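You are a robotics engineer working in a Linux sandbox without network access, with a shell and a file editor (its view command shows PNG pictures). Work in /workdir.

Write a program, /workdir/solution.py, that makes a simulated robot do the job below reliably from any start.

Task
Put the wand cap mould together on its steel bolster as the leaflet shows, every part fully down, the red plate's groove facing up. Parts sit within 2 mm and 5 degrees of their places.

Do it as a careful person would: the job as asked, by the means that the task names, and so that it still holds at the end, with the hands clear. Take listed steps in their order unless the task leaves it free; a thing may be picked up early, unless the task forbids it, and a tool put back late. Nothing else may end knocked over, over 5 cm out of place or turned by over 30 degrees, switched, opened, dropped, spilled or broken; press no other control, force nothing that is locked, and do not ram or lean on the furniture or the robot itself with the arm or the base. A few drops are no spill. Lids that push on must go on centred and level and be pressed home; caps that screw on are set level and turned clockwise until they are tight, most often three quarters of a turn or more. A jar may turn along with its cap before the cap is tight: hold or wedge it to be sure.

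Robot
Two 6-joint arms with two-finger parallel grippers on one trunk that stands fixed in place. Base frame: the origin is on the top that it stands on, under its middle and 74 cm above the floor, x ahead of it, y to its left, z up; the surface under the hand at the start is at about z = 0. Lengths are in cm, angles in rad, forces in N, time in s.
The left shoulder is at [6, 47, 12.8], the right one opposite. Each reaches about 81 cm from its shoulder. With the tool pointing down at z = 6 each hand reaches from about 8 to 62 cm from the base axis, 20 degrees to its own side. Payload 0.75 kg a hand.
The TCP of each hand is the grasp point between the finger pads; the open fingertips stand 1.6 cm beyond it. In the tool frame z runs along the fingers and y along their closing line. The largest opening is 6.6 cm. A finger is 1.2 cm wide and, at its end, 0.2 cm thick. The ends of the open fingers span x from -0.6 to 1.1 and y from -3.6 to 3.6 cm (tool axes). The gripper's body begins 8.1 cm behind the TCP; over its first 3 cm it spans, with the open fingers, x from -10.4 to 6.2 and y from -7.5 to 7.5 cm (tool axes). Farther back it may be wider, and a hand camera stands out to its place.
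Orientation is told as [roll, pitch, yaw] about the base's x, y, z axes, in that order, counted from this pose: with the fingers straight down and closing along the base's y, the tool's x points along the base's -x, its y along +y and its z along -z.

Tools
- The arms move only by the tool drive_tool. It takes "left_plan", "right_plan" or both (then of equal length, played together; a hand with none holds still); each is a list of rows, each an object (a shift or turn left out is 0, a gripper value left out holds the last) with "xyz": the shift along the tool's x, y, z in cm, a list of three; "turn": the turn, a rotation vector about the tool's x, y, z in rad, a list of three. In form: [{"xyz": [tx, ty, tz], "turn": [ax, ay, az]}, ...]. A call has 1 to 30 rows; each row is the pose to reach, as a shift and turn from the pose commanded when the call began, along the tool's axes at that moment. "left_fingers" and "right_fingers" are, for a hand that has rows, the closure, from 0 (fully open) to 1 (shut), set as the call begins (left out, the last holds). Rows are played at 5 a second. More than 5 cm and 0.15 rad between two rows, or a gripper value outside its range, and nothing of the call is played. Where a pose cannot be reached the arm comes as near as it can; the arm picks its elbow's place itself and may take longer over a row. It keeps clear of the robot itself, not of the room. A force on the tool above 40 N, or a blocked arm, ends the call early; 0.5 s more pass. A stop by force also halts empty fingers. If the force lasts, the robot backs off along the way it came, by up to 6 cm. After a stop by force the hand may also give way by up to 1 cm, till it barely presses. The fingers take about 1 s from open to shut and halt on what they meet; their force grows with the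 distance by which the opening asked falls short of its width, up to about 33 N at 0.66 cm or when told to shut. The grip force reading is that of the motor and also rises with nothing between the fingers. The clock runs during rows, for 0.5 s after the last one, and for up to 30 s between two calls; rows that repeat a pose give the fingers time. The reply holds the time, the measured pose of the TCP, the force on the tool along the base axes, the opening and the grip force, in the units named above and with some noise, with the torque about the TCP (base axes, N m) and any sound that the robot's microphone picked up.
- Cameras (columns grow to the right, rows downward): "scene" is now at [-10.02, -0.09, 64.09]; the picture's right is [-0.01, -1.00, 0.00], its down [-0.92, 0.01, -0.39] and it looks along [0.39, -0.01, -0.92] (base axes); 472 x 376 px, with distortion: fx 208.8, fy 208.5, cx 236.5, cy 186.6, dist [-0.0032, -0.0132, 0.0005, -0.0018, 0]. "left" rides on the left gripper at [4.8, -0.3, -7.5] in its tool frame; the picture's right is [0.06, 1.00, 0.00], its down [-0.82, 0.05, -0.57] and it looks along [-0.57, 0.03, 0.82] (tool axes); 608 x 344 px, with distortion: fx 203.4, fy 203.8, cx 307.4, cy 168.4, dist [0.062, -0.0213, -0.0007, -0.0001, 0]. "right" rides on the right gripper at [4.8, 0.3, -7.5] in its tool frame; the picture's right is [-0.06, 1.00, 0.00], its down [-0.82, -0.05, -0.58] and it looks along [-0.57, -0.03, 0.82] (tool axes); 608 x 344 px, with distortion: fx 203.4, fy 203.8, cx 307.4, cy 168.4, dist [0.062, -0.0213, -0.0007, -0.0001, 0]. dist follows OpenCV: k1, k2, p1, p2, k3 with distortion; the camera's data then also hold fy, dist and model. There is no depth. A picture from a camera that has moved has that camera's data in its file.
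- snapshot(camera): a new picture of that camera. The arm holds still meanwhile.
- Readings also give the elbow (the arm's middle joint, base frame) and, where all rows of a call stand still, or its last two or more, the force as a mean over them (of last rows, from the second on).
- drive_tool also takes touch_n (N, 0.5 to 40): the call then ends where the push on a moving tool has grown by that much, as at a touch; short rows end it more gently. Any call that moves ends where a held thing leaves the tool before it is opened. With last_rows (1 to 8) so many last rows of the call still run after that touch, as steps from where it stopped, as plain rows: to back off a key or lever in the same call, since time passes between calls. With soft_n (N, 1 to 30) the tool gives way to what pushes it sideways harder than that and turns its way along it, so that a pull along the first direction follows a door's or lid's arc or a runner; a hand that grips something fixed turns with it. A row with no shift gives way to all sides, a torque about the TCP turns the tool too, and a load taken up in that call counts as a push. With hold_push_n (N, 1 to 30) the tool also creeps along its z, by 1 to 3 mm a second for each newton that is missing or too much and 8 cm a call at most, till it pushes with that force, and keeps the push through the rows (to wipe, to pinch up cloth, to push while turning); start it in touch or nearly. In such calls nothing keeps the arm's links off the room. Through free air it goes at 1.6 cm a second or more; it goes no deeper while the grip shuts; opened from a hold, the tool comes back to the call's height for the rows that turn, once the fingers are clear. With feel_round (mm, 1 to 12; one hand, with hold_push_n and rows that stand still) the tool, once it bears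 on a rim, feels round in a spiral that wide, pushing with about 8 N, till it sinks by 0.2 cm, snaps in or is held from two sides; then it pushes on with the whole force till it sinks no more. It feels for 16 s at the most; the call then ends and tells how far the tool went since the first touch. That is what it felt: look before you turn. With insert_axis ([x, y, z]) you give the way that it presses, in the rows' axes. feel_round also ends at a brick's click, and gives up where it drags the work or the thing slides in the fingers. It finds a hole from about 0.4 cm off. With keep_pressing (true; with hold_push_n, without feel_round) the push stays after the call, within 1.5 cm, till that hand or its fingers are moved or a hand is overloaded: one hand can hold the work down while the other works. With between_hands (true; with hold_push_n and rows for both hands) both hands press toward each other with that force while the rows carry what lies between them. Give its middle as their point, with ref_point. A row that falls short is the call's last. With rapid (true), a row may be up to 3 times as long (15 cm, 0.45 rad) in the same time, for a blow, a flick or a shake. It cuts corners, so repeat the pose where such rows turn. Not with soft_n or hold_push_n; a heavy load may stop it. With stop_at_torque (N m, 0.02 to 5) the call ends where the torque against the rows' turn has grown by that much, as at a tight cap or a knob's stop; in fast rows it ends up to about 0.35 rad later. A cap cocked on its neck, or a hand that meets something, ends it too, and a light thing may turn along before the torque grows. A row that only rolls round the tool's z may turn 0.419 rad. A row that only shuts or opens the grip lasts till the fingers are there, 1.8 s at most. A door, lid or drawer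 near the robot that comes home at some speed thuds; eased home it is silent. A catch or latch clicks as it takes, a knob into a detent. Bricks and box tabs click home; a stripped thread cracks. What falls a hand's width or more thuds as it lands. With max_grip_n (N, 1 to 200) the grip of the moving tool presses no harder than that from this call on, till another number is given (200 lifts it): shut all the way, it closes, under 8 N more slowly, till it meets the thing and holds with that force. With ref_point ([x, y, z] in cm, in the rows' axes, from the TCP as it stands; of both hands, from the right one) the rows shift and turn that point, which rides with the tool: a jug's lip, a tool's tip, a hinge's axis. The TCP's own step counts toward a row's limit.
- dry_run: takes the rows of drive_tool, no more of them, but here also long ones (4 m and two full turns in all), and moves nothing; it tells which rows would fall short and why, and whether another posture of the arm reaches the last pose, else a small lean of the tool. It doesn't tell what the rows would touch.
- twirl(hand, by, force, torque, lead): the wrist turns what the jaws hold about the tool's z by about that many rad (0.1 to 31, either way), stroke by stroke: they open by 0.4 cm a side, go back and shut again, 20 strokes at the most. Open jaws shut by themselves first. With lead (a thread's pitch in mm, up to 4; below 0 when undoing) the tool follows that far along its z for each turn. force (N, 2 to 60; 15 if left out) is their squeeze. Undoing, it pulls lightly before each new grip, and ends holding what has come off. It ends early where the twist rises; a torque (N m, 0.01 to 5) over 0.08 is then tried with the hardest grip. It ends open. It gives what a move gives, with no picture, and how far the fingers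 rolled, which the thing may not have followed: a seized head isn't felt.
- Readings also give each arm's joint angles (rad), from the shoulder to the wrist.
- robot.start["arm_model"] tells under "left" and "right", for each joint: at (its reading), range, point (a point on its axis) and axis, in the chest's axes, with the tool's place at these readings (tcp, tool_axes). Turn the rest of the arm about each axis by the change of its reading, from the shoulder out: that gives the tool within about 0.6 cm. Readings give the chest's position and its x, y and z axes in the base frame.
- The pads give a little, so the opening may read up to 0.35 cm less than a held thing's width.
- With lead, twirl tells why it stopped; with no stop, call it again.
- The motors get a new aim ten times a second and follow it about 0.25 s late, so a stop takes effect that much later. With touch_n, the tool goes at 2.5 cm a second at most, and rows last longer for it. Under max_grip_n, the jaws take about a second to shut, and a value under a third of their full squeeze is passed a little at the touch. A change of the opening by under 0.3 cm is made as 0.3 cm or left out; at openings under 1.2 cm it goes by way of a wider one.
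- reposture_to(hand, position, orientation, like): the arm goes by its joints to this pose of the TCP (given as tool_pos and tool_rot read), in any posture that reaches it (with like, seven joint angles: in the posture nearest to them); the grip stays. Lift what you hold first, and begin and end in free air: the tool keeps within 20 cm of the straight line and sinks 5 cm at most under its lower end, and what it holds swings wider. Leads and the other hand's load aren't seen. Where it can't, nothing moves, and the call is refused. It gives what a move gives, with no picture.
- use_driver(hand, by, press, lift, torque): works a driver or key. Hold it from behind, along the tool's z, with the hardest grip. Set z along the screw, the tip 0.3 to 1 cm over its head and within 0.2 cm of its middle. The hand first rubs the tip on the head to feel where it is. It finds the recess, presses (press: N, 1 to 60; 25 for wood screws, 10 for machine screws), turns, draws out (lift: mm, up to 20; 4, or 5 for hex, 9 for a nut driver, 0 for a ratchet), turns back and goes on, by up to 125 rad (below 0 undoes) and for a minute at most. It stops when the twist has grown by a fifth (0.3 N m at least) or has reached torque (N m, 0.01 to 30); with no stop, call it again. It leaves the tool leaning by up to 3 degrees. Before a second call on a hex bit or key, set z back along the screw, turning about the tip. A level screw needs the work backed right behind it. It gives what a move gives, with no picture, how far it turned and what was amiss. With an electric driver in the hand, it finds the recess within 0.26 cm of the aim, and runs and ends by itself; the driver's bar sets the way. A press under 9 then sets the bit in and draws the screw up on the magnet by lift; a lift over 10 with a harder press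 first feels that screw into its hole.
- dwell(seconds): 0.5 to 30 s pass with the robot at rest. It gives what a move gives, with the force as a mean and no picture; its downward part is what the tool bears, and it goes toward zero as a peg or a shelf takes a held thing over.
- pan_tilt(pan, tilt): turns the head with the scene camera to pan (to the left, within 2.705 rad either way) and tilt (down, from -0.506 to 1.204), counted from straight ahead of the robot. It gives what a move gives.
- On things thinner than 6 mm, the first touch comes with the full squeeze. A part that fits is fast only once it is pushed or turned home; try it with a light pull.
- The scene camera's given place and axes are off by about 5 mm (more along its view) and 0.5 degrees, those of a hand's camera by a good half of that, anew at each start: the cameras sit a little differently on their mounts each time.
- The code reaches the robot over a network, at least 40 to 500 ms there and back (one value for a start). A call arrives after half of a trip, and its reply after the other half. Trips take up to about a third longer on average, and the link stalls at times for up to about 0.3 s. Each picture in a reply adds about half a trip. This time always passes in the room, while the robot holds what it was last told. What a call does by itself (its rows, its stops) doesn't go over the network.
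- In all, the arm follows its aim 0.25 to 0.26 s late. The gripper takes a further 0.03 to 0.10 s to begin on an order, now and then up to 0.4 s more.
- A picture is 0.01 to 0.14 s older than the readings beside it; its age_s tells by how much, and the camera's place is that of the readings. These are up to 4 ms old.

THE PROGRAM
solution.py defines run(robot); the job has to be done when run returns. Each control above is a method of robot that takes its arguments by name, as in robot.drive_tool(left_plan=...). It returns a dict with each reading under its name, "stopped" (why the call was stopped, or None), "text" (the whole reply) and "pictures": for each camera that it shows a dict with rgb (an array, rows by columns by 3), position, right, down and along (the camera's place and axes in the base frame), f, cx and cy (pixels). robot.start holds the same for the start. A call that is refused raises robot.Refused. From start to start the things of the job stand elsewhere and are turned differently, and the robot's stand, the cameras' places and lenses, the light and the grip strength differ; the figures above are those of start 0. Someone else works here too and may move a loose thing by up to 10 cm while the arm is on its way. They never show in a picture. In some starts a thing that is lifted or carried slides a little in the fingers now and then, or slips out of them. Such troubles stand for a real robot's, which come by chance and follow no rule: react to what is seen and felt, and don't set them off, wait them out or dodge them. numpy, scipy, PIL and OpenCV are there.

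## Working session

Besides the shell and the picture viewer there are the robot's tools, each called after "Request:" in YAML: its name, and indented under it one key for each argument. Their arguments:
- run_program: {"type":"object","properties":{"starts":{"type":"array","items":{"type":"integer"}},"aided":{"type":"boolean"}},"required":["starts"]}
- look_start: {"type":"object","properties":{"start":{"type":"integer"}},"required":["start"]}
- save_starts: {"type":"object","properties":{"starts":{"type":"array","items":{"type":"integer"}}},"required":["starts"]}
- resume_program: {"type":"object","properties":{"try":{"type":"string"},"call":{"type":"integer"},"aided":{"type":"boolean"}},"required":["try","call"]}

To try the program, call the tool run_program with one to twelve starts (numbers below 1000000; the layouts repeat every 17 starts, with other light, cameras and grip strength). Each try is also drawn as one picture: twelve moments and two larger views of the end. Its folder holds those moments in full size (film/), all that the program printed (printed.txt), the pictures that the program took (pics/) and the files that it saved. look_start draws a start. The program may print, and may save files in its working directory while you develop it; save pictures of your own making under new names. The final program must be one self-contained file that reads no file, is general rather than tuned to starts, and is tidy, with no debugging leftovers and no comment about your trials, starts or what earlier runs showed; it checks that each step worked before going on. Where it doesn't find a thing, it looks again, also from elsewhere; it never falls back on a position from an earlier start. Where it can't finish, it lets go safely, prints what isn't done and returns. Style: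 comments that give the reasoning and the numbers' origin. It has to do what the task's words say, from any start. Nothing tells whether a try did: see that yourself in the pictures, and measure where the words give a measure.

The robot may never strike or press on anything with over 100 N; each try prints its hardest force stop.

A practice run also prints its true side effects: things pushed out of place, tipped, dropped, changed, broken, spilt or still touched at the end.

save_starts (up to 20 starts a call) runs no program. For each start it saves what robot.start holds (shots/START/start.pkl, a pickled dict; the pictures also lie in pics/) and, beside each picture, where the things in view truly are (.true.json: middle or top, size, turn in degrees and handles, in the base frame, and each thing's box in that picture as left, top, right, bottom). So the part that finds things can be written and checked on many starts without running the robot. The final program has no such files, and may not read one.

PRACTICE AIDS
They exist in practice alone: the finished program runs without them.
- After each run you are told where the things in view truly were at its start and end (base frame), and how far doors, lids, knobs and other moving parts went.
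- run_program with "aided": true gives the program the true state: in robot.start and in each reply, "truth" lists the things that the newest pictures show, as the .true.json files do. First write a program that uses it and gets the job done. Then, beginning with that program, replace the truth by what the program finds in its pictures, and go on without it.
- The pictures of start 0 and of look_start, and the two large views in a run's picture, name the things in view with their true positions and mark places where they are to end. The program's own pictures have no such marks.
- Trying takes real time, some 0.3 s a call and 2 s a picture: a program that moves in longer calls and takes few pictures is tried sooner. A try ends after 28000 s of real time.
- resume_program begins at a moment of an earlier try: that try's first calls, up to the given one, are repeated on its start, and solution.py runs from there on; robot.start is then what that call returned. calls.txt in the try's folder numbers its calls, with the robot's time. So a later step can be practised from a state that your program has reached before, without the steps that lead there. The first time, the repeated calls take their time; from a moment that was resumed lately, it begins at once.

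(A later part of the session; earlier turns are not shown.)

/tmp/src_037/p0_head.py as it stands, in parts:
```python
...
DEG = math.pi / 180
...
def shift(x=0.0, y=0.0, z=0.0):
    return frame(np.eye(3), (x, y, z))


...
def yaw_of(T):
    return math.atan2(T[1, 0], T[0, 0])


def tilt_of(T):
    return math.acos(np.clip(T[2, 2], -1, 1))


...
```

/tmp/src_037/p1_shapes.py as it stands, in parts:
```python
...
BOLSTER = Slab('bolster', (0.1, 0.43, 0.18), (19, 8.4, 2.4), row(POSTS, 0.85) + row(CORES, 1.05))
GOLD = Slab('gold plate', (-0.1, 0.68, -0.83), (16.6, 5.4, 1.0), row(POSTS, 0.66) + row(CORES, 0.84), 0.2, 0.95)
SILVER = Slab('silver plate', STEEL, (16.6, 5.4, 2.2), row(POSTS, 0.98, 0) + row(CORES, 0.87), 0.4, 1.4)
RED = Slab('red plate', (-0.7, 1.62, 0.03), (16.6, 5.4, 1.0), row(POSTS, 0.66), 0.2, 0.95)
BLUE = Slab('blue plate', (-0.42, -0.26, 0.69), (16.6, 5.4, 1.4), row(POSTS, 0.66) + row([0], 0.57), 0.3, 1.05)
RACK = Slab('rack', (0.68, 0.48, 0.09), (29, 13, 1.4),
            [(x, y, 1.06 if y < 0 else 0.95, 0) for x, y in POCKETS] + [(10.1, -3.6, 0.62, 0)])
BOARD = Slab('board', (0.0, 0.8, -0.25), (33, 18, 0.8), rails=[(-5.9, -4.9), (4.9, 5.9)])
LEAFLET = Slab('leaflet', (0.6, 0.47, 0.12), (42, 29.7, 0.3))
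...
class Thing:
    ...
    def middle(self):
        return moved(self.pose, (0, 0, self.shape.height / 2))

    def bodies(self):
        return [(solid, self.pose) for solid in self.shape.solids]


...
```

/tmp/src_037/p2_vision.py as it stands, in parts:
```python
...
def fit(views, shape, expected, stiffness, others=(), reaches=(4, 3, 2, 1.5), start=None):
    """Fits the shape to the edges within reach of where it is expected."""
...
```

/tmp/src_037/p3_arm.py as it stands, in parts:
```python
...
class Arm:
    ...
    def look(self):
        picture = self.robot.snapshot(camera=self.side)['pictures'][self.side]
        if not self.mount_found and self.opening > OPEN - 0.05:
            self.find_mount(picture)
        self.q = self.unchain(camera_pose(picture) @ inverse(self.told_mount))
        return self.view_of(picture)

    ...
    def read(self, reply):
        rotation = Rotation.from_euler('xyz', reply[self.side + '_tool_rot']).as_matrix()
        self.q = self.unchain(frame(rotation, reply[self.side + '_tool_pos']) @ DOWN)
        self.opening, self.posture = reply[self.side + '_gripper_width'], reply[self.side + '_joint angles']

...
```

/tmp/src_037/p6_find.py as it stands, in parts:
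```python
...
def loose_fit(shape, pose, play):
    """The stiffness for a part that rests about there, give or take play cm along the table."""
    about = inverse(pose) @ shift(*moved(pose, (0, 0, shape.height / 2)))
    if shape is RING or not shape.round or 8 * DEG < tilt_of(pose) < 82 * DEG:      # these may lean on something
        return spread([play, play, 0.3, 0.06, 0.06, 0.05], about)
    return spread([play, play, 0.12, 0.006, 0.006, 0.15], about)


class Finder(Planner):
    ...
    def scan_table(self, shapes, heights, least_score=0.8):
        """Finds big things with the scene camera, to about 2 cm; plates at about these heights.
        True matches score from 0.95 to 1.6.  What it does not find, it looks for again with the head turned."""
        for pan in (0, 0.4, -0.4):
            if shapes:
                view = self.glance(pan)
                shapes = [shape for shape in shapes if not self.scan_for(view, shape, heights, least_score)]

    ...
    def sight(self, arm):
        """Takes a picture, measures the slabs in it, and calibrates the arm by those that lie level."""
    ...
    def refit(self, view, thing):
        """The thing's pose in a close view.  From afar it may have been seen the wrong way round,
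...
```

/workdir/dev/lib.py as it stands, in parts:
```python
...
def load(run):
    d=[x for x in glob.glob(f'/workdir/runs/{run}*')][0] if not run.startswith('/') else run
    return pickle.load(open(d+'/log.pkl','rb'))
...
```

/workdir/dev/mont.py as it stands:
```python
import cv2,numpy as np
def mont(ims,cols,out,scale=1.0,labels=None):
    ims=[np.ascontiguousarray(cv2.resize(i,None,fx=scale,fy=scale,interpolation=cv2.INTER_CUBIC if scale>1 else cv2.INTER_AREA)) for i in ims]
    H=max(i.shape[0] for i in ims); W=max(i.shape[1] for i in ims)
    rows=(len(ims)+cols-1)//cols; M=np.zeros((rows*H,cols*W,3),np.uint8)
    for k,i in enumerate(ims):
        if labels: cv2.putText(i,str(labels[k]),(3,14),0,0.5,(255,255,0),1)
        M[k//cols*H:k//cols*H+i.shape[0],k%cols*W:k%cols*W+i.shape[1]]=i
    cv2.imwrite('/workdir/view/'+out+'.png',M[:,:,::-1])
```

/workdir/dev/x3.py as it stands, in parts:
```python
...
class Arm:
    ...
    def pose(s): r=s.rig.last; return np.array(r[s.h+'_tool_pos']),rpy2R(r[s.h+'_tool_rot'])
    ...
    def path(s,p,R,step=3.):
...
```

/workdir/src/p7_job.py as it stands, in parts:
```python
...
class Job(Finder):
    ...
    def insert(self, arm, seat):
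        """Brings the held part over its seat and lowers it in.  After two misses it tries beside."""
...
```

Request:
run_program:
  starts: [107,108,109,110,111,112,113,114,115]

```text
start 107: the program ran to its end; ended at 1468 s after 820 calls; force stops 0; side effects: none; picture: runs/039_start107/film.png
truly, at the start (base frame, cm): mould bolster middle [29.6, 1.7, 1.2], turned -82.0 degrees; gold stripper plate middle [34.8, 35.9, 2.1], turned 0.0 degrees; silver cavity plate middle [34.8, 18.9, 2.7], turned 0.0 degrees; red runner plate middle [34.8, 44.4, 2.1], turned 0.0 degrees; blue top plate middle [34.8, 27.4, 2.3], turned 0.0 degrees; core pin middle [27.2, -44.0, 2.3], turned 105.0 degrees; core pin middle [41.8, -25.2, 2.3], turned 163.0 degrees; core pin middle [18.4, -21.8, 2.3], turned -147.0 degrees; core pin middle [13.6, -25.0, 2.3], turned -39.0 degrees; guide pillar middle [36.8, -14.5, 4.1], turned -90.0 degrees; guide bush middle [36.8, -24.9, 1.7], turned -90.0 degrees; guide pillar middle [36.8, -19.7, 4.1], turned -90.0 degrees; guide bush middle [42.9, -9.7, 1.1], turned 170.0 degrees; sprue bush middle [14.2, -36.5, 1.4], turned -165.0 degrees; locating ring middle [42.4, -16.4, 1.3], turned 1.0 degrees; core rack middle [33.8, -25.3, 0.7], turned -90.0 degrees
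truly, at the end (base frame, cm): mould bolster middle [29.6, 1.7, 1.2], turned -82.0 degrees; gold stripper plate middle [29.6, 1.7, 2.9], turned 98.0 degrees; silver cavity plate middle [29.7, 1.7, 4.5], turned 98.0 degrees; red runner plate middle [29.7, 1.6, 6.1], turned 98.0 degrees; blue top plate middle [29.7, 1.6, 7.3], turned 98.0 degrees; guide pillar middle [28.7, 8.4, 4.3], turned -171.0 degrees; guide pillar middle [30.7, -5.1, 4.3], turned -141.0 degrees; sprue bush middle [29.6, 1.6, 8.1], turned 94.0 degrees; locating ring middle [29.6, 1.7, 8.6], turned 71.0 degrees; blue hose plug middle [47.1, 50.2, 0.7], turned 180.0 degrees; black hose plug middle [47.1, -45.7, 0.7], turned 0.0 degrees; plate board middle [34.8, 31.7, 0.8], turned -90.0 degrees; blue hose plug middle [51.5, 50.2, 0.7], turned -180.0 degrees; black hose plug middle [51.5, -45.7, 0.7], turned 0.0 degrees; blue air hose middle [49.3, 39.0, 0.4]; blue hose plug middle [55.6, 50.2, 0.7], turned 180.0 degrees
The mould is assembled.

start 108: the program ran to its end; ended at 1605 s after 840 calls; force stops 0; side effects: none; picture: runs/039_start108/film.png
truly, at the start (base frame, cm): mould bolster middle [31.8, 2.5, 1.2], turned -72.0 degrees; gold stripper plate middle [34.8, 35.9, 2.1], turned 0.0 degrees; silver cavity plate middle [34.8, 18.9, 2.7], turned 0.0 degrees; red runner plate middle [34.8, 44.4, 2.1], turned 0.0 degrees; blue top plate middle [34.8, 27.4, 2.3], turned 0.0 degrees; core pin middle [42.5, -8.1, 2.3], turned -170.0 degrees; core pin middle [41.6, -42.9, 2.3], turned 121.0 degrees; core pin middle [15.9, -22.3, 2.3], turned -127.0 degrees; core pin middle [15.9, -32.7, 2.3], turned -112.0 degrees; guide pillar middle [36.8, -14.5, 4.1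], turned -90.0 degrees; guide bush middle [36.8, -24.9, 1.7], turned -90.0 degrees; guide pillar middle [36.8, -19.7, 4.1], turned -90.0 degrees; guide bush middle [16.0, -2.3, 1.1], turned -93.0 degrees; sprue bush middle [21.8, -22.1, 1.4], turned 19.0 degrees; locating ring middle [45.9, -31.4, 1.0], turned 108.0 degrees; core rack middle [33.8, -25.3, 0.7], turned -90.0 degrees
truly, at the end (base frame, cm): mould bolster middle [31.8, 2.5, 1.2], turned -72.0 degrees; gold stripper plate middle [31.8, 2.6, 2.9], turned 108.0 degrees; silver cavity plate middle [31.8, 2.6, 4.5], turned 109.0 degrees; red runner plate middle [31.8, 2.6, 6.1], turned 108.0 degrees; blue top plate middle [31.8, 2.5, 7.3], turned 109.0 degrees; guide pillar middle [34.0, -3.9, 4.3], turned 15.0 degrees; sprue bush middle [31.8, 2.5, 8.1], turned -143.0 degrees; locating ring middle [31.7, 2.5, 8.6], turned 170.0 degrees; black hose plug middle [47.1, -45.7, 0.7], turned 0.0 degrees; blue hose plug middle [47.1, 50.2, 0.7], turned 180.0 degrees; plate board middle [34.8, 31.7, 0.8], turned -90.0 degrees; black hose plug middle [51.5, -45.7, 0.7], turned 0.0 degrees; blue hose plug middle [51.5, 50.2, 0.7], turned -180.0 degrees; core rack middle [33.8, -25.3, 0.7], turned -90.0 degrees; blue air hose middle [49.3, 39.0, 0.4]; black hose plug middle [55.6, -45.7, 0.7], turned 0.0 degrees
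The mould is assembled.

start 109: the program ran to its end; ended at 1558 s after 800 calls; force stops 0; side effects: none; picture: runs/039_start109/film.png
truly, at the start (base frame, cm): mould bolster middle [32.7, -3.3, 1.2], turned -89.0 degrees; gold stripper plate middle [34.8, 30.9, 2.1], turned 0.0 degrees; silver cavity plate middle [34.8, 13.9, 2.7], turned 0.0 degrees; red runner plate middle [34.8, 39.4, 2.1], turned 0.0 degrees; blue top plate middle [34.8, 22.4, 2.3], turned 0.0 degrees; core pin middle [24.7, -0.5, 2.3], turned -87.0 degrees; core pin middle [41.9, 0.1, 2.3], turned 173.0 degrees; core pin middle [30.0, -29.9, 2.9], turned -90.0 degrees; core pin middle [14.1, -25.5, 2.3], turned -30.0 degrees; guide pillar middle [36.6, -19.4, 4.1], turned -90.0 degrees; guide bush middle [36.6, -29.8, 1.7], turned -90.0 degrees; guide pillar middle [36.6, -24.6, 4.1], turned -90.0 degrees; guide bush middle [21.7, -46.2, 1.1], turned 178.0 degrees; sprue bush middle [13.6, -33.7, 1.4], turned 117.0 degrees; locating ring middle [45.4, -34.7, 0.9], turned 59.0 degrees; plate board middle [34.8, 26.7, 0.8], turned -90.0 degrees
truly, at the end (base frame, cm): mould bolster middle [32.7, -3.3, 1.2], turned -89.0 degrees; gold stripper plate middle [32.7, -3.4, 2.9], turned 91.0 degrees; silver cavity plate middle [32.7, -3.4, 4.5], turned 91.0 degrees; red runner plate middle [32.6, -3.4, 6.1], turned 91.0 degrees; blue top plate middle [32.6, -3.3, 7.3], turned 91.0 degrees; guide pillar middle [32.8, -10.1, 4.3], turned -73.0 degrees; sprue bush middle [32.7, -3.3, 8.1], turned -134.0 degrees; locating ring middle [32.7, -3.3, 8.6], turned 91.0 degrees; blue hose plug middle [47.1, 45.2, 0.7], turned 180.0 degrees; black hose plug middle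 [47.1, -50.7, 0.7], turned 0.0 degrees; core rack middle [33.7, -30.3, 0.7], turned -90.0 degrees; blue hose plug middle [51.5, 45.2, 0.7], turned -180.0 degrees; black hose plug middle [51.5, -50.7, 0.7], turned 0.0 degrees; plate board middle [34.8, 26.7, 0.8], turned -90.0 degrees; black air hose middle [49.3, -39.5, 0.4]; blue hose plug middle [55.6, 45.2, 0.7], turned 180.0 degrees
The mould is assembled.

start 110: the program ran to its end; ended at 1795 s after 938 calls; force stops 0; side effects: none; picture: runs/039_start110/film.png
truly, at the start (base frame, cm): mould bolster middle [31.8, 0.4, 1.2], turned -88.0 degrees; gold stripper plate middle [34.8, 35.9, 2.1], turned 0.0 degrees; silver cavity plate middle [34.8, 18.9, 2.7], turned 0.0 degrees; red runner plate middle [34.8, 44.4, 2.1], turned 0.0 degrees; blue top plate middle [34.8, 27.4, 2.3], turned 0.0 degrees; core pin middle [17.6, -2.9, 2.3], turned 161.0 degrees; core pin middle [45.6, -18.9, 2.3], turned -92.0 degrees; core pin middle [7.8, -22.9, 2.3], turned -63.0 degrees; core pin middle [6.3, -30.5, 2.3], turned -66.0 degrees; guide pillar middle [36.8, -14.5, 4.1], turned -90.0 degrees; guide bush middle [36.8, -24.9, 1.7], turned -90.0 degrees; guide pillar middle [36.8, -19.7, 4.1], turned -90.0 degrees; guide bush middle [29.6, -47.3, 1.1], turned 42.0 degrees; sprue bush middle [12.7, -20.9, 1.4], turned -65.0 degrees; locating ring middle [40.8, -31.7, 1.7], turned -168.0 degrees; core rack middle [33.8, -25.3, 0.7], turned -90.0 degrees
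truly, at the end (base frame, cm): mould bolster middle [31.7, 0.3, 1.2], turned -88.0 degrees; gold stripper plate middle [31.7, 0.3, 2.9], turned 92.0 degrees; silver cavity plate middle [31.8, 0.4, 4.5], turned 92.0 degrees; red runner plate middle [31.8, 0.4, 6.1], turned 92.0 degrees; blue top plate middle [31.8, 0.3, 7.3], turned 92.0 degrees; guide pillar middle [31.5, 7.1, 4.3], turned 62.0 degrees; guide pillar middle [32.0, -6.5, 4.3], turned -11.0 degrees; sprue bush middle [31.7, 0.3, 8.1], turned 148.0 degrees; locating ring middle [31.7, 0.3, 8.6], turned -110.0 degrees; blue hose plug middle [47.1, 50.2, 0.7], turned 180.0 degrees; plate board middle [34.8, 31.7, 0.8], turned -90.0 degrees; blue hose plug middle [51.5, 50.2, 0.7], turned -180.0 degrees; black hose plug middle [47.1, -45.7, 0.7], turned 0.0 degrees; blue air hose middle [49.3, 39.0, 0.4]; blue hose plug middle [55.6, 50.2, 0.7], turned 180.0 degrees; black hose plug middle [51.5, -45.7, 0.7], turned 0.0 degrees
core pin: the right arm was stopped: stopped in row 6 (right hand): the held thing left the tool; the commanded pose is now the measured one
core pin: the core pin is not where it was
The mould is assembled.

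start 111: the program ran to its end; ended at 1333 s after 790 calls; force stops 0; side effects: none; picture: runs/039_start111/film.png
truly, at the start (base frame, cm): mould bolster middle [25.8, 1.6, 1.2], turned -84.0 degrees; gold stripper plate middle [29.8, 36.0, 2.1], turned 0.0 degrees; silver cavity plate middle [36.8, 9.2, 2.0], turned 95.0 degrees; red runner plate middle [29.8, 44.5, 2.1], turned 0.0 degrees; blue top plate middle [29.8, 27.5, 2.3], turned 0.0 degrees; core pin middle [47.7, -24.3, 2.3], turned 153.0 degrees; core pin middle [41.0, -20.4, 2.3], turned 170.0 degrees; core pin middle [10.6, -23.8, 2.3], turned -70.0 degrees; core pin middle [20.2, -22.0, 2.3], turned 116.0 degrees; guide pillar middle [31.8, -14.5, 4.1], turned -90.0 degrees; guide bush middle [31.8, -24.9, 1.7], turned -90.0 degrees; guide pillar middle [31.8, -19.7, 4.1], turned -90.0 degrees; guide bush middle [25.7, -43.8, 1.1], turned -21.0 degrees; sprue bush middle [14.5, -32.4, 1.4], turned -44.0 degrees; locating ring middle [35.3, -40.2, 1.5], turned 158.0 degrees; mould leaflet middle [55.6, 0.5, 13.3], turned -86.0 degrees
truly, at the end (base frame, cm): mould bolster middle [25.8, 1.6, 1.2], turned -84.0 degrees; gold stripper plate middle [25.7, 1.6, 2.9], turned 96.0 degrees; silver cavity plate middle [25.7, 1.6, 4.5], turned 96.0 degrees; red runner plate middle [25.8, 1.6, 6.1], turned 96.0 degrees; blue top plate middle [25.8, 1.5, 7.3], turned 96.0 degrees; guide pillar middle [26.5, -5.2, 4.3], turned -98.0 degrees; sprue bush middle [25.8, 1.6, 8.1], turned -172.0 degrees; locating ring middle [25.7, 1.6, 8.6], turned -66.0 degrees; blue hose plug middle [42.1, 50.2, 0.7], turned 180.0 degrees; black hose plug middle [42.1, -45.7, 0.7], turned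 0.0 degrees; blue hose plug middle [46.5, 50.2, 0.7], turned -180.0 degrees; plate board middle [29.8, 31.7, 0.8], turned -90.0 degrees; black hose plug middle [46.5, -45.7, 0.7], turned 0.0 degrees; blue air hose middle [44.3, 39.0, 0.4]; blue hose plug middle [50.6, 50.2, 0.7], turned 180.0 degrees; black hose plug middle [50.6, -45.7, 0.7], turned 0.0 degrees
locating ring: the locating ring is not where it was
The mould is assembled.

start 112: the program ran to its end; ended at 3556 s after 1639 calls; force stops 0; side effects: none; picture: runs/039_start112/film.png
truly, at the start (base frame, cm): mould bolster middle [32.8, 3.7, 1.2], turned -89.0 degrees; gold stripper plate middle [34.8, 36.0, 2.1], turned 0.0 degrees; silver cavity plate middle [34.8, 19.0, 2.7], turned 0.0 degrees; red runner plate middle [34.8, 44.5, 2.1], turned 0.0 degrees; blue top plate middle [34.8, 27.5, 2.3], turned 0.0 degrees; core pin middle [25.5, 4.8, 2.3], turned 3.0 degrees; core pin middle [41.3, -5.2, 2.3], turned -159.0 degrees; core pin middle [24.9, -26.0, 2.3], turned -173.0 degrees; core pin middle [12.0, -32.7, 2.3], turned -116.0 degrees; guide pillar middle [36.8, -14.5, 4.1], turned -90.0 degrees; guide bush middle [36.8, -24.9, 1.7], turned -90.0 degrees; guide pillar middle [36.8, -19.7, 4.1], turned -90.0 degrees; guide bush middle [13.0, -7.7, 1.1], turned 99.0 degrees; sprue bush middle [13.1, -24.4, 1.4], turned -9.0 degrees; locating ring middle [29.7, -18.9, 2.0], turned -111.0 degrees; core rack middle [33.8, -25.3, 0.7], turned -90.0 degrees
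truly, at the end (base frame, cm): mould bolster middle [32.8, 3.7, 1.2], turned -89.0 degrees; gold stripper plate middle [34.8, 36.0, 2.1], turned 0.0 degrees; silver cavity plate middle [34.8, 19.0, 2.7], turned 0.0 degrees; red runner plate middle [34.8, 44.5, 2.1], turned 0.0 degrees; blue top plate middle [34.8, 27.5, 2.3], turned 0.0 degrees; core pin middle [32.8, 7.6, 3.1], turned -25.0 degrees; core pin middle [32.8, 5.1, 3.1], turned -58.0 degrees; core pin middle [32.9, 2.4, 3.1], turned 54.0 degrees; core pin middle [11.2, -23.9, 0.9], turned -162.0 degrees; guide pillar middle [32.7, 10.5, 4.3], turned 62.0 degrees; guide bush middle [36.8, -24.9, 1.7], turned -90.0 degrees; guide pillar middle [32.9, -3.0, 4.3], turned -164.0 degrees; guide bush middle [13.0, -7.7, 1.1], turned 99.0 degrees; sprue bush middle [13.2, -22.4, 1.2], turned 1.0 degrees; locating ring middle [29.7, -18.9, 2.0], turned -111.0 degrees; blue hose plug middle [47.1, 50.2, 0.7], turned 180.0 degrees
core pin: the right arm was stopped: stopped in row 15 (right hand): the held thing left the tool; the commanded pose is now the measured one
core pin: the core pin is not where it was
core pin: no core pin is to be found
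core pin: the core pin is not where it was
core pin: no core pin is to be found
core pin: no core pin is to be found
core pin: no core pin is to be found
core pin: no core pin is to be found
core pin: no core pin is to be found
core pin: no core pin is to be found
core pin: no core pin is to be found
core pin: no core pin is to be found
Not done: core pin, gold plate, silver plate, guide bush, guide bush, red plate, blue plate, sprue bush, locating ring

start 113: the program ran to its end; ended at 1588 s after 889 calls; force stops 0; side effects: none; picture: runs/039_start113/film.png
truly, at the start (base frame, cm): mould bolster middle [29.4, -7.9, 1.2], turned -86.0 degrees; gold stripper plate middle [34.8, 26.0, 2.1], turned 0.0 degrees; silver cavity plate middle [34.8, 9.0, 2.7], turned 0.0 degrees; red runner plate middle [34.8, 34.5, 2.1], turned 0.0 degrees; blue top plate middle [34.8, 17.5, 2.3], turned 0.0 degrees; core pin middle [31.0, -53.9, 2.3], turned -179.0 degrees; core pin middle [45.7, -33.6, 0.9], turned 93.0 degrees; core pin middle [16.6, -33.0, 2.3], turned -73.0 degrees; core pin middle [20.9, -41.0, 2.3], turned -66.0 degrees; guide pillar middle [36.6, -23.1, 4.1], turned -90.0 degrees; guide bush middle [36.6, -33.5, 1.7], turned -90.0 degrees; guide pillar middle [36.6, -28.3, 4.1], turned -90.0 degrees; guide bush middle [14.3, -11.4, 1.1], turned 108.0 degrees; sprue bush middle [22.2, -32.9, 1.4], turned 7.0 degrees; locating ring middle [40.7, -44.4, 1.7], turned -112.0 degrees; plate board middle [34.8, 21.7, 0.8], turned -90.0 degrees
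truly, at the end (base frame, cm): mould bolster middle [29.4, -7.9, 1.2], turned -86.0 degrees; gold stripper plate middle [29.4, -7.9, 2.9], turned 94.0 degrees; silver cavity plate middle [29.5, -8.0, 4.5], turned -86.0 degrees; red runner plate middle [29.4, -7.9, 6.1], turned 94.0 degrees; blue top plate middle [29.4, -7.9, 7.3], turned 94.0 degrees; guide pillar middle [29.9, -14.7, 4.3], turned -70.0 degrees; sprue bush middle [29.4, -7.9, 8.1], turned 8.0 degrees; locating ring middle [29.3, -7.8, 8.6], turned -82.0 degrees; black hose plug middle [47.1, -55.7, 0.7], turned 0.0 degrees; core rack middle [33.6, -34.0, 0.7], turned -90.0 degrees; black hose plug middle [51.5, -55.7, 0.7], turned 0.0 degrees; black air hose middle [49.3, -44.5, 0.4]; blue hose plug middle [47.1, 40.2, 0.7], turned 180.0 degrees; black hose plug middle [55.6, -55.7, 0.7], turned 0.0 degrees; blue hose plug middle [51.5, 40.2, 0.7], turned -180.0 degrees; black air hose middle [57.8, -44.5, 0.4]
The mould is assembled.

start 114: the program ran to its end; ended at 1596 s after 906 calls; force stops 0; side effects: none; picture: runs/039_start114/film.png
truly, at the start (base frame, cm): mould bolster middle [29.9, -3.2, 1.2], turned -90.0 degrees; gold stripper plate middle [34.8, 31.0, 2.1], turned 0.0 degrees; silver cavity plate middle [21.8, 14.1, 2.0], turned 7.0 degrees; red runner plate middle [34.8, 39.5, 2.1], turned 0.0 degrees; blue top plate middle [34.8, 22.5, 2.3], turned 0.0 degrees; core pin middle [44.7, -45.3, 0.9], turned 93.0 degrees; core pin middle [16.6, 0.4, 2.3], turned 28.0 degrees; core pin middle [16.0, -28.2, 2.3], turned 50.0 degrees; core pin middle [22.8, -29.0, 2.3], turned -117.0 degrees; guide pillar middle [36.8, -19.5, 4.1], turned -90.0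 degrees; guide bush middle [36.8, -29.9, 1.7], turned -90.0 degrees; guide pillar middle [36.8, -24.7, 4.1], turned -90.0 degrees; guide bush middle [41.9, -10.8, 1.1], turned 3.0 degrees; sprue bush middle [16.7, -34.0, 1.4], turned 52.0 degrees; locating ring middle [33.0, -47.4, 0.6], turned 176.0 degrees; plate board middle [34.8, 26.7, 0.8], turned -90.0 degrees
truly, at the end (base frame, cm): mould bolster middle [29.9, -3.2, 1.2], turned -90.0 degrees; gold stripper plate middle [30.0, -3.2, 2.9], turned 90.0 degrees; silver cavity plate middle [29.9, -0.5, 4.5], turned 90.0 degrees; red runner plate middle [30.0, -3.2, 6.1], turned 90.0 degrees; blue top plate middle [29.9, -3.2, 7.3], turned 90.0 degrees; guide pillar middle [30.0, -10.0, 4.3], turned -73.0 degrees; sprue bush middle [29.9, -3.2, 8.1], turned -34.0 degrees; locating ring middle [29.8, -3.2, 8.6], turned -50.0 degrees; blue hose plug middle [47.1, 45.2, 0.7], turned 180.0 degrees; black hose plug middle [47.2, -50.7, 0.7], turned 0.0 degrees; core rack middle [33.8, -30.3, 0.7], turned -90.0 degrees; blue hose plug middle [51.5, 45.2, 0.7], turned -180.0 degrees; black hose plug middle [51.5, -50.7, 0.7], turned 0.0 degrees; plate board middle [34.8, 26.7, 0.8], turned -90.0 degrees; black air hose middle [49.3, -39.5, 0.4]; blue hose plug middle [55.6, 45.2, 0.7], turned 180.0 degrees
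The mould is assembled.

start 115: the program ran to its end; ended at 1765 s after 844 calls; force stops 0; side effects: none; picture: runs/039_start115/film.png
truly, at the start (base frame, cm): mould bolster middle [23.0, 7.9, 1.2], turned -85.0 degrees; gold stripper plate middle [25.3, 41.2, 2.1], turned -3.0 degrees; silver cavity plate middle [24.5, 24.3, 2.7], turned -3.0 degrees; red runner plate middle [25.7, 49.7, 2.1], turned -3.0 degrees; blue top plate middle [24.9, 32.7, 2.3], turned -3.0 degrees; core pin middle [31.3, 8.6, 2.3], turned 49.0 degrees; core pin middle [10.8, 16.2, 2.3], turned -87.0 degrees; core pin middle [6.8, -28.1, 2.3], turned -82.0 degrees; core pin middle [1.6, -19.9, 2.3], turned 9.0 degrees; guide pillar middle [26.8, -9.5, 4.1], turned -90.0 degrees; guide bush middle [26.8, -19.9, 1.7], turned -90.0 degrees; guide pillar middle [26.8, -14.7, 4.1], turned -90.0 degrees; guide bush middle [18.5, -38.7, 1.1], turned 133.0 degrees; sprue bush middle [13.0, -20.0, 1.4], turned 37.0 degrees; locating ring middle [22.7, -25.9, 2.0], turned 113.0 degrees; mould leaflet middle [48.2, 7.3, 13.3], turned -85.0 degrees
truly, at the end (base frame, cm): mould bolster middle [23.0, 7.9, 1.2], turned -85.0 degrees; gold stripper plate middle [23.0, 7.9, 2.9], turned 95.0 degrees; silver cavity plate middle [23.1, 7.9, 4.5], turned 96.0 degrees; red runner plate middle [23.1, 7.9, 6.1], turned 96.0 degrees; blue top plate middle [23.0, 7.9, 7.3], turned 96.0 degrees; guide pillar middle [22.4, 14.7, 4.3], turned 114.0 degrees; guide pillar middle [23.7, 1.2, 4.3], turned -175.0 degrees; sprue bush middle [23.0, 7.9, 8.1], turned -46.0 degrees; locating ring middle [23.0, 7.9, 8.6], turned 137.0 degrees; blue hose plug middle [37.1, 55.2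, 0.7], turned 180.0 degrees; blue hose plug middle [41.5, 55.2, 0.7], turned -180.0 degrees; plate board middle [25.1, 37.0, 0.8], turned -93.0 degrees; blue air hose middle [39.3, 44.1, 0.4]; black hose plug middle [37.1, -40.7, 0.7], turned 0.0 degrees; blue hose plug middle [45.6, 55.2, 0.7], turned 180.0 degrees; black hose plug middle [41.5, -40.7, 0.7], turned 0.0 degrees
The mould is assembled.
```

View /workdir/runs/039_start114/film.png

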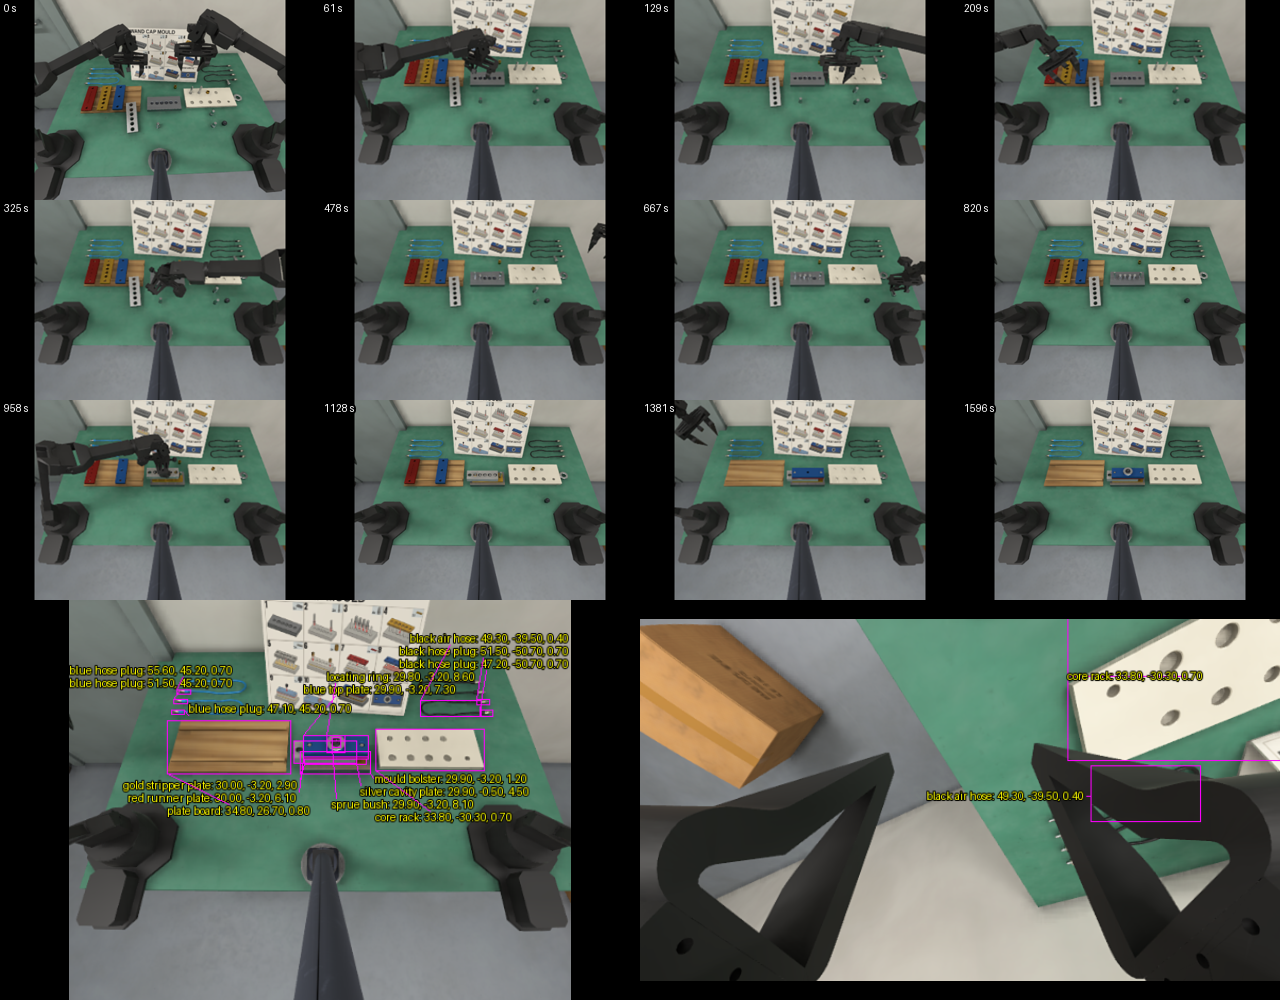

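```bash
cd /workdir; ls runs/039_start114/pics | wc -l; ls runs/039_start114/pics | tr '\n' ' ' | sed 's/[0-9]*_[a-z]*.json//g' | head -c 3500; echo; cat dev/show.py; cat dev/rec.py; cat dev/lib.py | head -80; cat dev/exp_resume.py
```

```text
300
 000_left.png  000_right.png  000_scene.png  012_scene.png  018_left.png  022_left.png  025_left.png  029_left.png  034_left.png  038_left.png  043_left.png  052_right.png  056_right.png  059_right.png  063_right.png  068_right.png  072_right.png  077_right.png  080_right.png  085_right.png  089_right.png  093_right.png  097_right.png  100_right.png  105_right.png  109_right.png  112_right.png  118_left.png  121_left.png  125_left.png  128_left.png  132_left.png  135_left.png  138_left.png  142_left.png  150_right.png  155_scene.png  159_right.png  167_right.png  175_right.png  178_right.png  189_right.png  197_right.png  203_scene.png  207_right.png  216_right.png  221_right.png  224_right.png  234_right.png  241_right.png  247_scene.png  251_right.png  260_right.png  265_right.png  268_right.png  280_right.png  287_right.png  293_scene.png  296_right.png  304_right.png  311_right.png  314_right.png  327_right.png  335_right.png  340_scene.png  344_right.png  352_right.png  359_right.png  362_right.png  373_right.png  381_right.png  386_scene.png  389_right.png  397_right.png  402_right.png  424_right.png  433_right.png  440_right.png  461_right.png  469_right.png  475_right.png  479_right.png  489_right.png  496_right.png  501_scene.png  504_left.png  513_left.png  519_left.png  542_left.png  549_left.png  552_left.png  558_scene.png  562_left.png  569_left.png  575_left.png  598_left.png  605_left.png  608_left.png  613_scene.png  618_right.png  626_right.png  635_right.png  638_right.png  654_right.png  661_right.png  679_right.png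  684_scene.png  688_right.png  696_right.png  701_right.png  704_right.png  717_right.png  725_right.png  741_right.png  744_right.png  749_scene.png  752_left.png  760_left.png  766_left.png  777_left.png  784_left.png  787_left.png  793_scene.png  797_left.png  806_left.png  812_left.png  823_left.png  830_left.png  833_left.png  839_scene.png  843_right.png  851_right.png  857_right.png  860_right.png  869_right.png  876_right.png  881_scene.png  885_right.png  893_right.png  899_right.png  902_right.png  911_right.png  918_right.png  922_right.png  926_right.png  930_right.png  934_right.png  944_right.png  952_right.png  956_right.png 
# python dev/show.py RUN [from to] : prints notes ; python dev/show.py RUN pics i j k : overlays
exec(open('/workdir/dev/lib.py').read())
log,notes=load(sys.argv[1]); args=sys.argv[2:]
def fmt(x):
    if isinstance(x,np.ndarray):
        if x.shape==(4,4): return '@'+str(x[:3,3].round(2))+'t%.0f'%(tilt_of(x)/DEG)
        if x.shape==(6,): return str(np.r_[x[:3],x[3:]/DEG].round(2))
        return str(x.round(2))
    if isinstance(x,(float,np.floating)): return '%.2f'%x
    return str(x)
if args and args[0] in('pics','full'):
    V=views(log,notes); ims=[]; lab=[]
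    for i in map(int,args[1:]):
        i=max(k for k in V if k<=i); v=V[i]; k=2 if args[0]=='full' else 3; im=canvas(v,k); c=None
        for n in notes:
            if n[1]=='fit' and i<=n[0]<min([j for j in V if j>i],default=1e9):
                sh=SH[n[3]]; e=v.edges(sh,n[4],[]); dots(im,v,moved(n[4],e[:,:3]),(255,0,0),k,1 if k==3 else 0)
                if c is None or n[2]!='mould': c=v.pixels(moved(n[4],(0,0,sh.height/2)))*k
        ims.append(im if args[0]=='full' else crop(im,c if c is not None else (912,560),520,420)); lab.append(str(i))
    mont(ims,1 if args[0]=='full' and len(ims)<2 else 2 if args[0]=='full' else 3,'a',1 if args[0]!='full' or len(ims)<2 else 0.66,lab)
else:
    a,b=(int(args[0]),int(args[1])) if len(args)>1 else (0,1e9)
    skip=set(('look','follow')+tuple(x[1:] for x in args[2:] if x[0]=='-'))
    for n in notes:
        if a<=n[0]<=b and n[1] not in skip and not(n[1]=='fit' and n[2] in skip): print(' '.join(fmt(x) for x in n))
    for i,(k,ar,r) in enumerate(log):
        if a<=i<=b and (r.get('stopped') or 'refused' in r or any('short' in x or 'out of reach' in x for x in r)): print(i,k,{x:r[x] for x in r if x in('stopped','refused') or 'short' in x or 'reach' in x})


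# ---- development harness (not part of the final program) ----
import pickle as _pk, time as _tm, traceback as _tb
class _Rec:
    def __init__(s, r):
        s._r = r; s.start = r.start; s.Refused = r.Refused; s.log = [('start', None, r.start)]
    def __getattr__(s, k):
        f = getattr(s._r, k)
        def g(**a):
            try:
                out = f(**a)
            except s.Refused as e:
                s.log.append((k, a, {'refused': str(e)})); raise
            s.log.append((k, a, out)); return out
        return g
_notes = []
_rec = None
def note(*a):
    _notes.append((len(_rec.log) - 1 if _rec else -1,) + a)
_run = run
def run(robot):
    global _rec
    _rec = _Rec(robot); t = _tm.time()
    try:
        _run(_rec)
    except Exception:
        print(_tb.format_exc()[-900:])
    finally:
        _pk.dump((_rec.log, _notes), open('log.pkl', 'wb')); print('real %.0f s, cpu %.0f s' % (_tm.time() - t, _tm.process_time()))
import glob,pickle,sys,os,time
sys.path.insert(0,'/workdir/dev')
for _f in sorted(glob.glob('/workdir/src/p*.py')): exec(compile(open(_f).read(),_f,'exec'))
from mont import mont
np.set_printoptions(linewidth=200,suppress=True,precision=3)
def note(*a): pass
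def canvas(v,k=2): return cv2.resize(v.rgb,None,fx=k,fy=k,interpolation=cv2.INTER_CUBIC)
def dots(im,v,P,col=(255,0,0),k=2,r=0):
    for x,y in (v.pixels(P)+0.5)*k-0.5:
        if 0<=x<im.shape[1]-1 and 0<=y<im.shape[0]-1:
            if r: cv2.circle(im,(int(round(x)),int(round(y))),r,col,-1)
            else: im[int(round(y)),int(round(x))]=col
    return im
def crop(im,c,w,h=None):
    h=h or w; x,y=int(c[0]),int(c[1]); p=np.pad(im,((h,h),(w,w),(0,0))); x=np.clip(x,0,im.shape[1]); y=np.clip(y,0,im.shape[0])
    return p[y+h-h//2:y+h+h//2,x+w-w//2:x+w+w//2].copy()
def toolof(r,h): return frame(Rotation.from_euler('xyz',r[h+'_tool_rot']).as_matrix()@np.diag([-1,1,-1]),r[h+'_tool_pos'])
def load(run):
    d=[x for x in glob.glob(f'/workdir/runs/{run}*')][0] if not run.startswith('/') else run
    return pickle.load(open(d+'/log.pkl','rb'))
class _Rb: pass
def views(log,notes):
    "index in log -> View with calibration as at that time"
    rb=_Rb(); rb.start=log[0][2]; arms={h:Arm(rb,h) for h in('left','right')}; out={}
    for n in notes:
        if n[1]=='look':
            _,_,h,q,ld,op,err,mount=n[:8]; a=arms[h]; a.q,a.load,a.opening,a.errors,a.mount=q,ld,op,err,mount
            v=View(log[n[0]][2]['pictures'][h],a.camera(q,ld)[0],finger_bodies(a.tool(),op)); v.tool=a.tool(); v.side=h; v.opening=op; v.truth=log[n[0]][2].get('truth'); out[n[0]]=v
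    return out
SH={s.name:s for s in(BOLSTER,GOLD,SILVER,RED,BLUE,RACK,BOARD,PIN,PILLAR,BUSH,SPRUE,RING)}
def scene_of(log,notes):
    i=[n[0] for n in notes if n[1]=='scene'][0]; p=log[i][2]['pictures']['scene']; return View(p,camera_pose(p))
def truth_of(log,upto=10**9):
    tr={}
    for k,a,r in log[:upto]:
        for t in r.get('truth') or (): tr.setdefault((t['name'],tuple(t['centre'])),t)
    return list(tr.values())
def scatter(sets,xr,yr,title,W=360,H=300):
    im=np.full((H,W,3),255,np.uint8)
    for t in np.linspace(0,1,6):
        cv2.line(im,(int(t*(W-1)),0),(int(t*(W-1)),H),(225,225,225)); cv2.line(im,(0,int((1-t)*(H-1))),(W,int((1-t)*(H-1))),(225,225,225))
        cv2.putText(im,'%.2g'%(xr[0]+t*(xr[1]-xr[0])),(int(t*(W-30)),H-3),0,0.33,(0,120,0)); cv2.putText(im,'%.2g'%(yr[0]+t*(yr[1]-yr[0])),(0,int((1-t)*(H-22))+10),0,0.33,(0,120,0))
    for xs,ys,col in sets:
        for x,y in zip(xs,ys): cv2.circle(im,(int((x-xr[0])/(xr[1]-xr[0])*W),int((1-(y-yr[0])/(yr[1]-yr[0]))*H)),2,col,-1)
    cv2.putText(im,title,(60,12),0,0.45,(0,0,0)); cv2.rectangle(im,(0,0),(W-1,H-1),(0,0,0)); return im
import pickle as _pickle
def load_state(path, robot):
    shapes = {s.name: s for s in (BOLSTER, GOLD, SILVER, RED, BLUE, RACK, BOARD, PIN, PILLAR, BUSH, SPRUE, RING)}
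    class U(_pickle.Unpickler):
        def persistent_load(s, k):
            return robot if k[0] == 'robot' else LEAFLET_STAND if k[0] == 'stand' else shapes[k[1]]
        def find_class(s, m, n):
            return globals()[n] if m == '__main__' else super().find_class(m, n)
    return U(open(path, 'rb')).load()
def run(robot):
    job = load_state(min((l.split() for l in open('/workdir/dev/state_now.txt')), key=lambda l: abs(float(l[0]) - robot.start['time_s']))[1], robot)
    for arm in job.arms:
        arm.read(robot.start)
    job.recover()
    seat = next(s for s in job.seats if not s.thing)
    print('RESULT', seat.shape.name, job.mount(seat))
    job.finish()
```

```bash
cd /workdir; cat dev/mont.py; cat runs/039_start114/pics/562_left.json; python - <<'E'
import sys; sys.path.insert(0,'/workdir/dev')
from mont import mont
import cv2
d='/workdir/runs/039_start114/pics/'
n=['562_left','569_left','575_left','598_left','605_left','608_left']
mont([cv2.imread(d+x+'.png')[...,::-1].copy() for x in n],2,'a',1,n)
E
```

```text
import cv2,numpy as np
def mont(ims,cols,out,scale=1.0,labels=None):
    ims=[np.ascontiguousarray(cv2.resize(i,None,fx=scale,fy=scale,interpolation=cv2.INTER_CUBIC if scale>1 else cv2.INTER_AREA)) for i in ims]
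    H=max(i.shape[0] for i in ims); W=max(i.shape[1] for i in ims)
    rows=(len(ims)+cols-1)//cols; M=np.zeros((rows*H,cols*W,3),np.uint8)
    for k,i in enumerate(ims):
        if labels: cv2.putText(i,str(labels[k]),(3,14),0,0.5,(255,255,0),1)
        M[k//cols*H:k//cols*H+i.shape[0],k%cols*W:k%cols*W+i.shape[1]]=i
    cv2.imwrite('/workdir/view/'+out+'.png',M[:,:,::-1])
{"position": [16.09, 13.35, 15.93], "right": [-0.2372, 0.9706, -0.0397], "down": [0.8731, 0.2309, 0.4294], "along": [0.426, 0.0672, -0.9022], "f": 203.4, "cx": 307.4, "cy": 168.4, "fy": 203.8, "dist": [0.062, -0.0213, -0.0007, -0.0001, 0], "model": "radial", "age_s": 0.051}
```

View /workdir/view/a.png

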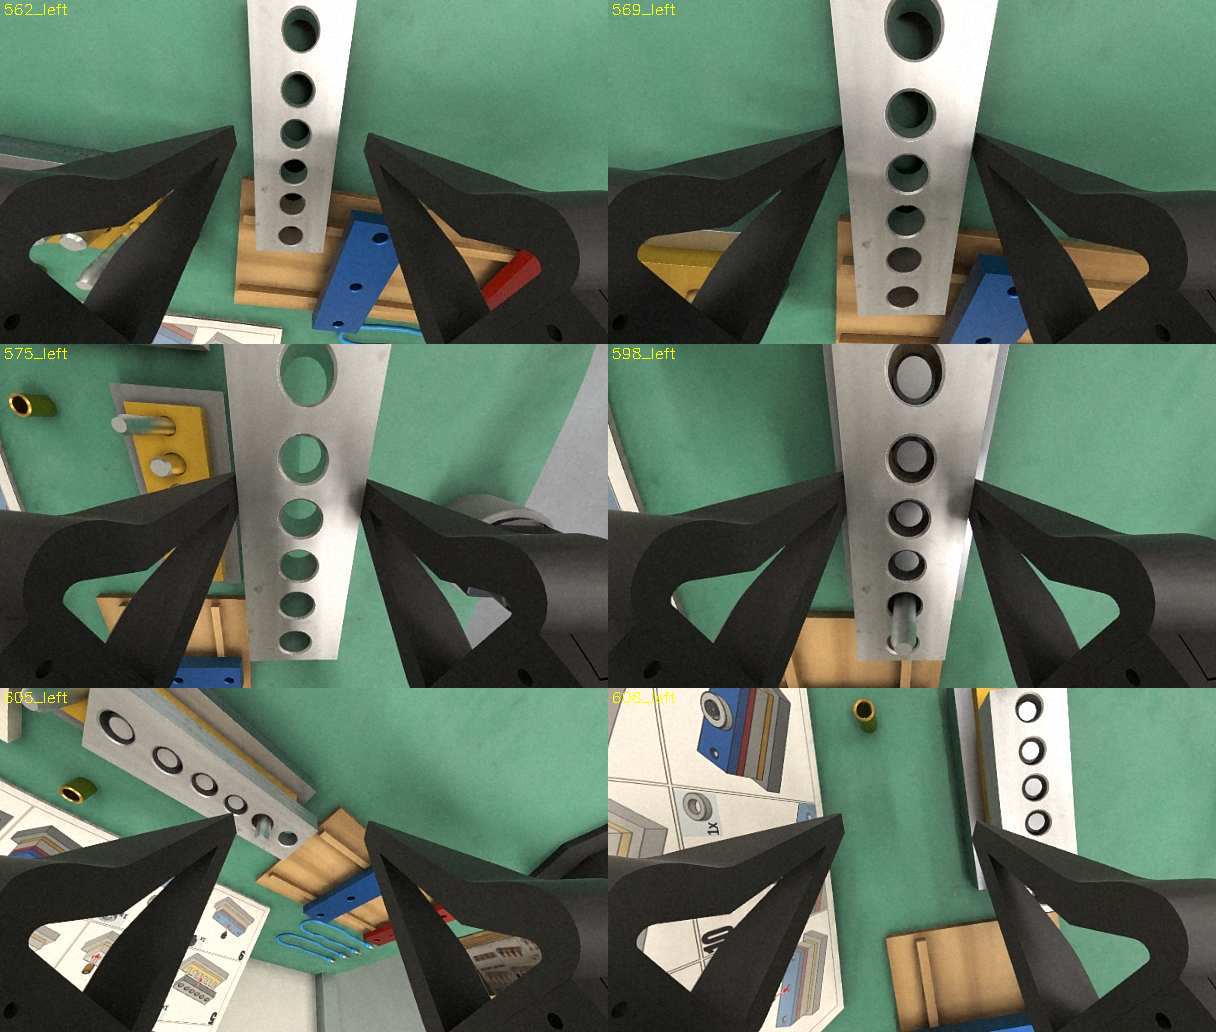

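Request:
save_starts:
  starts: [112,114]

```text
shots/112: start.pkl, pics/000_scene.true.json, pics/000_right.true.json, pics/000_left.true.json
shots/114: start.pkl, pics/000_scene.true.json, pics/000_right.true.json, pics/000_left.true.json
```

```bash
cd /workdir; cat > dev/replay.py <<'E'
# replay of a final-build run from its stored pictures
exec(open('/workdir/dev/lib.py').read())
import json
def fmt(x):
    if isinstance(x,np.ndarray):
        if x.shape==(4,4): return '@'+str(x[:3,3].round(2))+'t%.0f y%.0f'%(tilt_of(x)/DEG,yaw_of(x)/DEG)
        if x.shape==(6,): return str(np.r_[x[:3],x[3:]/DEG].round(2))
        return str(x.round(2))
    if isinstance(x,(float,np.floating)): return '%.2f'%x
    return str(x)
SHOW=set()
def note(*a):
    if a[0] in SHOW or (a[0]=='fit' and a[1] in SHOW): print(RB.now,' '.join(fmt(x) for x in a))
class Pics:
    Refused=Exception
    def __init__(s,run):
        s.dir=glob.glob(f'/workdir/runs/{run}*')[0]; k=s.dir.split('start')[-1]
        s.start=pickle.load(open(f'/workdir/shots/{k}/start.pkl','rb'))
        s.names=sorted((f[:-4] for f in os.listdir(s.dir+'/pics') if f.endswith('.png') and not f.startswith('000')),key=lambda n:int(n.split('_')[0])); s.now=None
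    def pic(s,n):
        p=json.load(open(f'{s.dir}/pics/{n}.json')); p['rgb']=cv2.imread(f'{s.dir}/pics/{n}.png')[...,::-1].copy(); return p
    def at(s,i): s.now=[n for n in s.names if int(n.split('_')[0])==i][0]; return s.now.split('_')[1]
    def snapshot(s,camera): return {'pictures':{camera:s.pic(s.now)}}
    def pan_tilt(s,**a): pass
def begin(run):
    global RB
    RB=Pics(run); job=Job(RB); job.park=lambda:None
    arms={a.side:a for a in job.arms}; first=True; seq=[]
    for n in RB.names:
        RB.now=n; side=n.split('_')[1]
        if side=='scene':
            if not first: break
            first=False; job.scan_table([LEAFLET,RACK,BOLSTER,RED,GOLD,BLUE,SILVER,BOARD],[0.8]); job.bolster=next(t for t in job.things if t.shape is BOLSTER)
        else: seq.append((n,job.sight(arms[side])))
    return job,arms,seq
E
cat > dev/an90.py <<'E'
exec(open('/workdir/dev/replay.py').read())
SHOW|={'scan'}
_n=note
def note(*a):
    if a[0]=='scan' or a[0]=='fit' and a[2]=='silver plate': print(RB.now,' '.join(fmt(x) for x in a))
job,arms,seq=begin('039_start114')
t=[t for t in job.things if t.shape is SILVER][0]; print(fmt(t.pose),t.middle(),t.sure)
for i in 562,569:
    a=arms[RB.at(i)]; v=a.look(); f=job.refit(v,t); print(i,fmt(f.pose),f.support,f.count)
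    for x in -2.7,2.7:
        g=fit([v],SILVER,f.pose@shift(x),loose_fit(SILVER,f.pose,0.6),job.bodies(t)); print('   ',x,fmt(g.pose),g.support,g.count)
    t.pose=f.pose
E
OMP_NUM_THREADS=1 python dev/an90.py
```

```text
012_scene scan leaflet 1.07 @[54.13 -5.03 13.53]t59 y-94
012_scene scan rack 1.60 @[ 32.5 -30.5   0. ]t0 y-90
012_scene scan bolster 1.55 @[29. -4.  0.]t0 y-90
012_scene scan red plate 1.47 @[34.5 38.5  0.8]t0 y-180
012_scene scan gold plate 1.38 @[34.5 30.   0.8]t0 y-180
012_scene scan blue plate 1.52 @[34.5 21.5  0.8]t0 y-180
012_scene scan silver plate 1.22 @[21.  13.5  0.8]t0 y-174
012_scene scan board 1.09 @[34.  25.5  0. ]t0 y-90
043_left fit cal silver plate @[19.95 14.54  0.78]t6 y-171 0.85 [ 0.87 -1.31 -0.02  0.26  5.53  1.66]
@[19.95 14.54  0.78]t6 y-171 [19.849 14.531  1.873] True
562 @[19.58 14.17  0.66]t6 y-172 0.647032 188
    -2.7 @[22.12 14.5   0.9 ]t6 y-172 0.8235294 221
    2.7 @[16.85 13.8   0.4 ]t6 y-172 0.6973654 153
569 @[19.56 14.19  0.56]t6 y-172 0.63628566 185
    -2.7 @[22.19 14.55  0.83]t6 y-172 0.78738403 213
    2.7 @[16.86 13.84  0.29]t6 y-172 0.62017024 149
```

```bash
cd /workdir; ls runs/039_start112/pics | grep png | sed 's/.png//' | sort -n | sed -n '55,130p' | tr '\n' ' '; python - <<'E'
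import sys; sys.path.insert(0,'/workdir/dev')
from mont import mont
import cv2,os
d='/workdir/runs/039_start112/pics/'
N=sorted((f[:-4] for f in os.listdir(d) if f.endswith('png')),key=lambda n:int(n.split('_')[0]))
sc=[n for n in N if 'scene' in n]; print(sc, len(N))
E
```

```text
310_right 315_scene 319_right 327_right 335_right 338_right 348_right 356_right 361_scene 365_right 374_right 390_scene 394_right 397_right 400_right 404_right 409_right 416_right 426_scene 430_right 433_right 436_right 440_right 443_right 447_right 450_right 453_right 457_right 460_right 464_right 467_right 475_left 478_left 481_left 485_left 488_left 491_left 496_left 499_left 502_left 506_left 509_left 517_right 520_right 523_right 526_right 529_right 533_right 538_right 542_right 545_right 548_right 556_left 559_left 562_left 566_left 572_scene 576_right 579_right 582_right 586_right 589_right 596_scene 600_right 603_right 606_right 610_right 613_right 616_right 619_right 622_right 627_right 630_right 634_right 637_right 644_left ['000_scene', '012_scene', '125_scene', '176_scene', '222_scene', '265_scene', '315_scene', '361_scene', '390_scene', '426_scene', '572_scene', '596_scene', '733_scene', '876_scene', '1017_scene', '1157_scene', '1302_scene', '1434_scene', '1577_scene'] 401
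```

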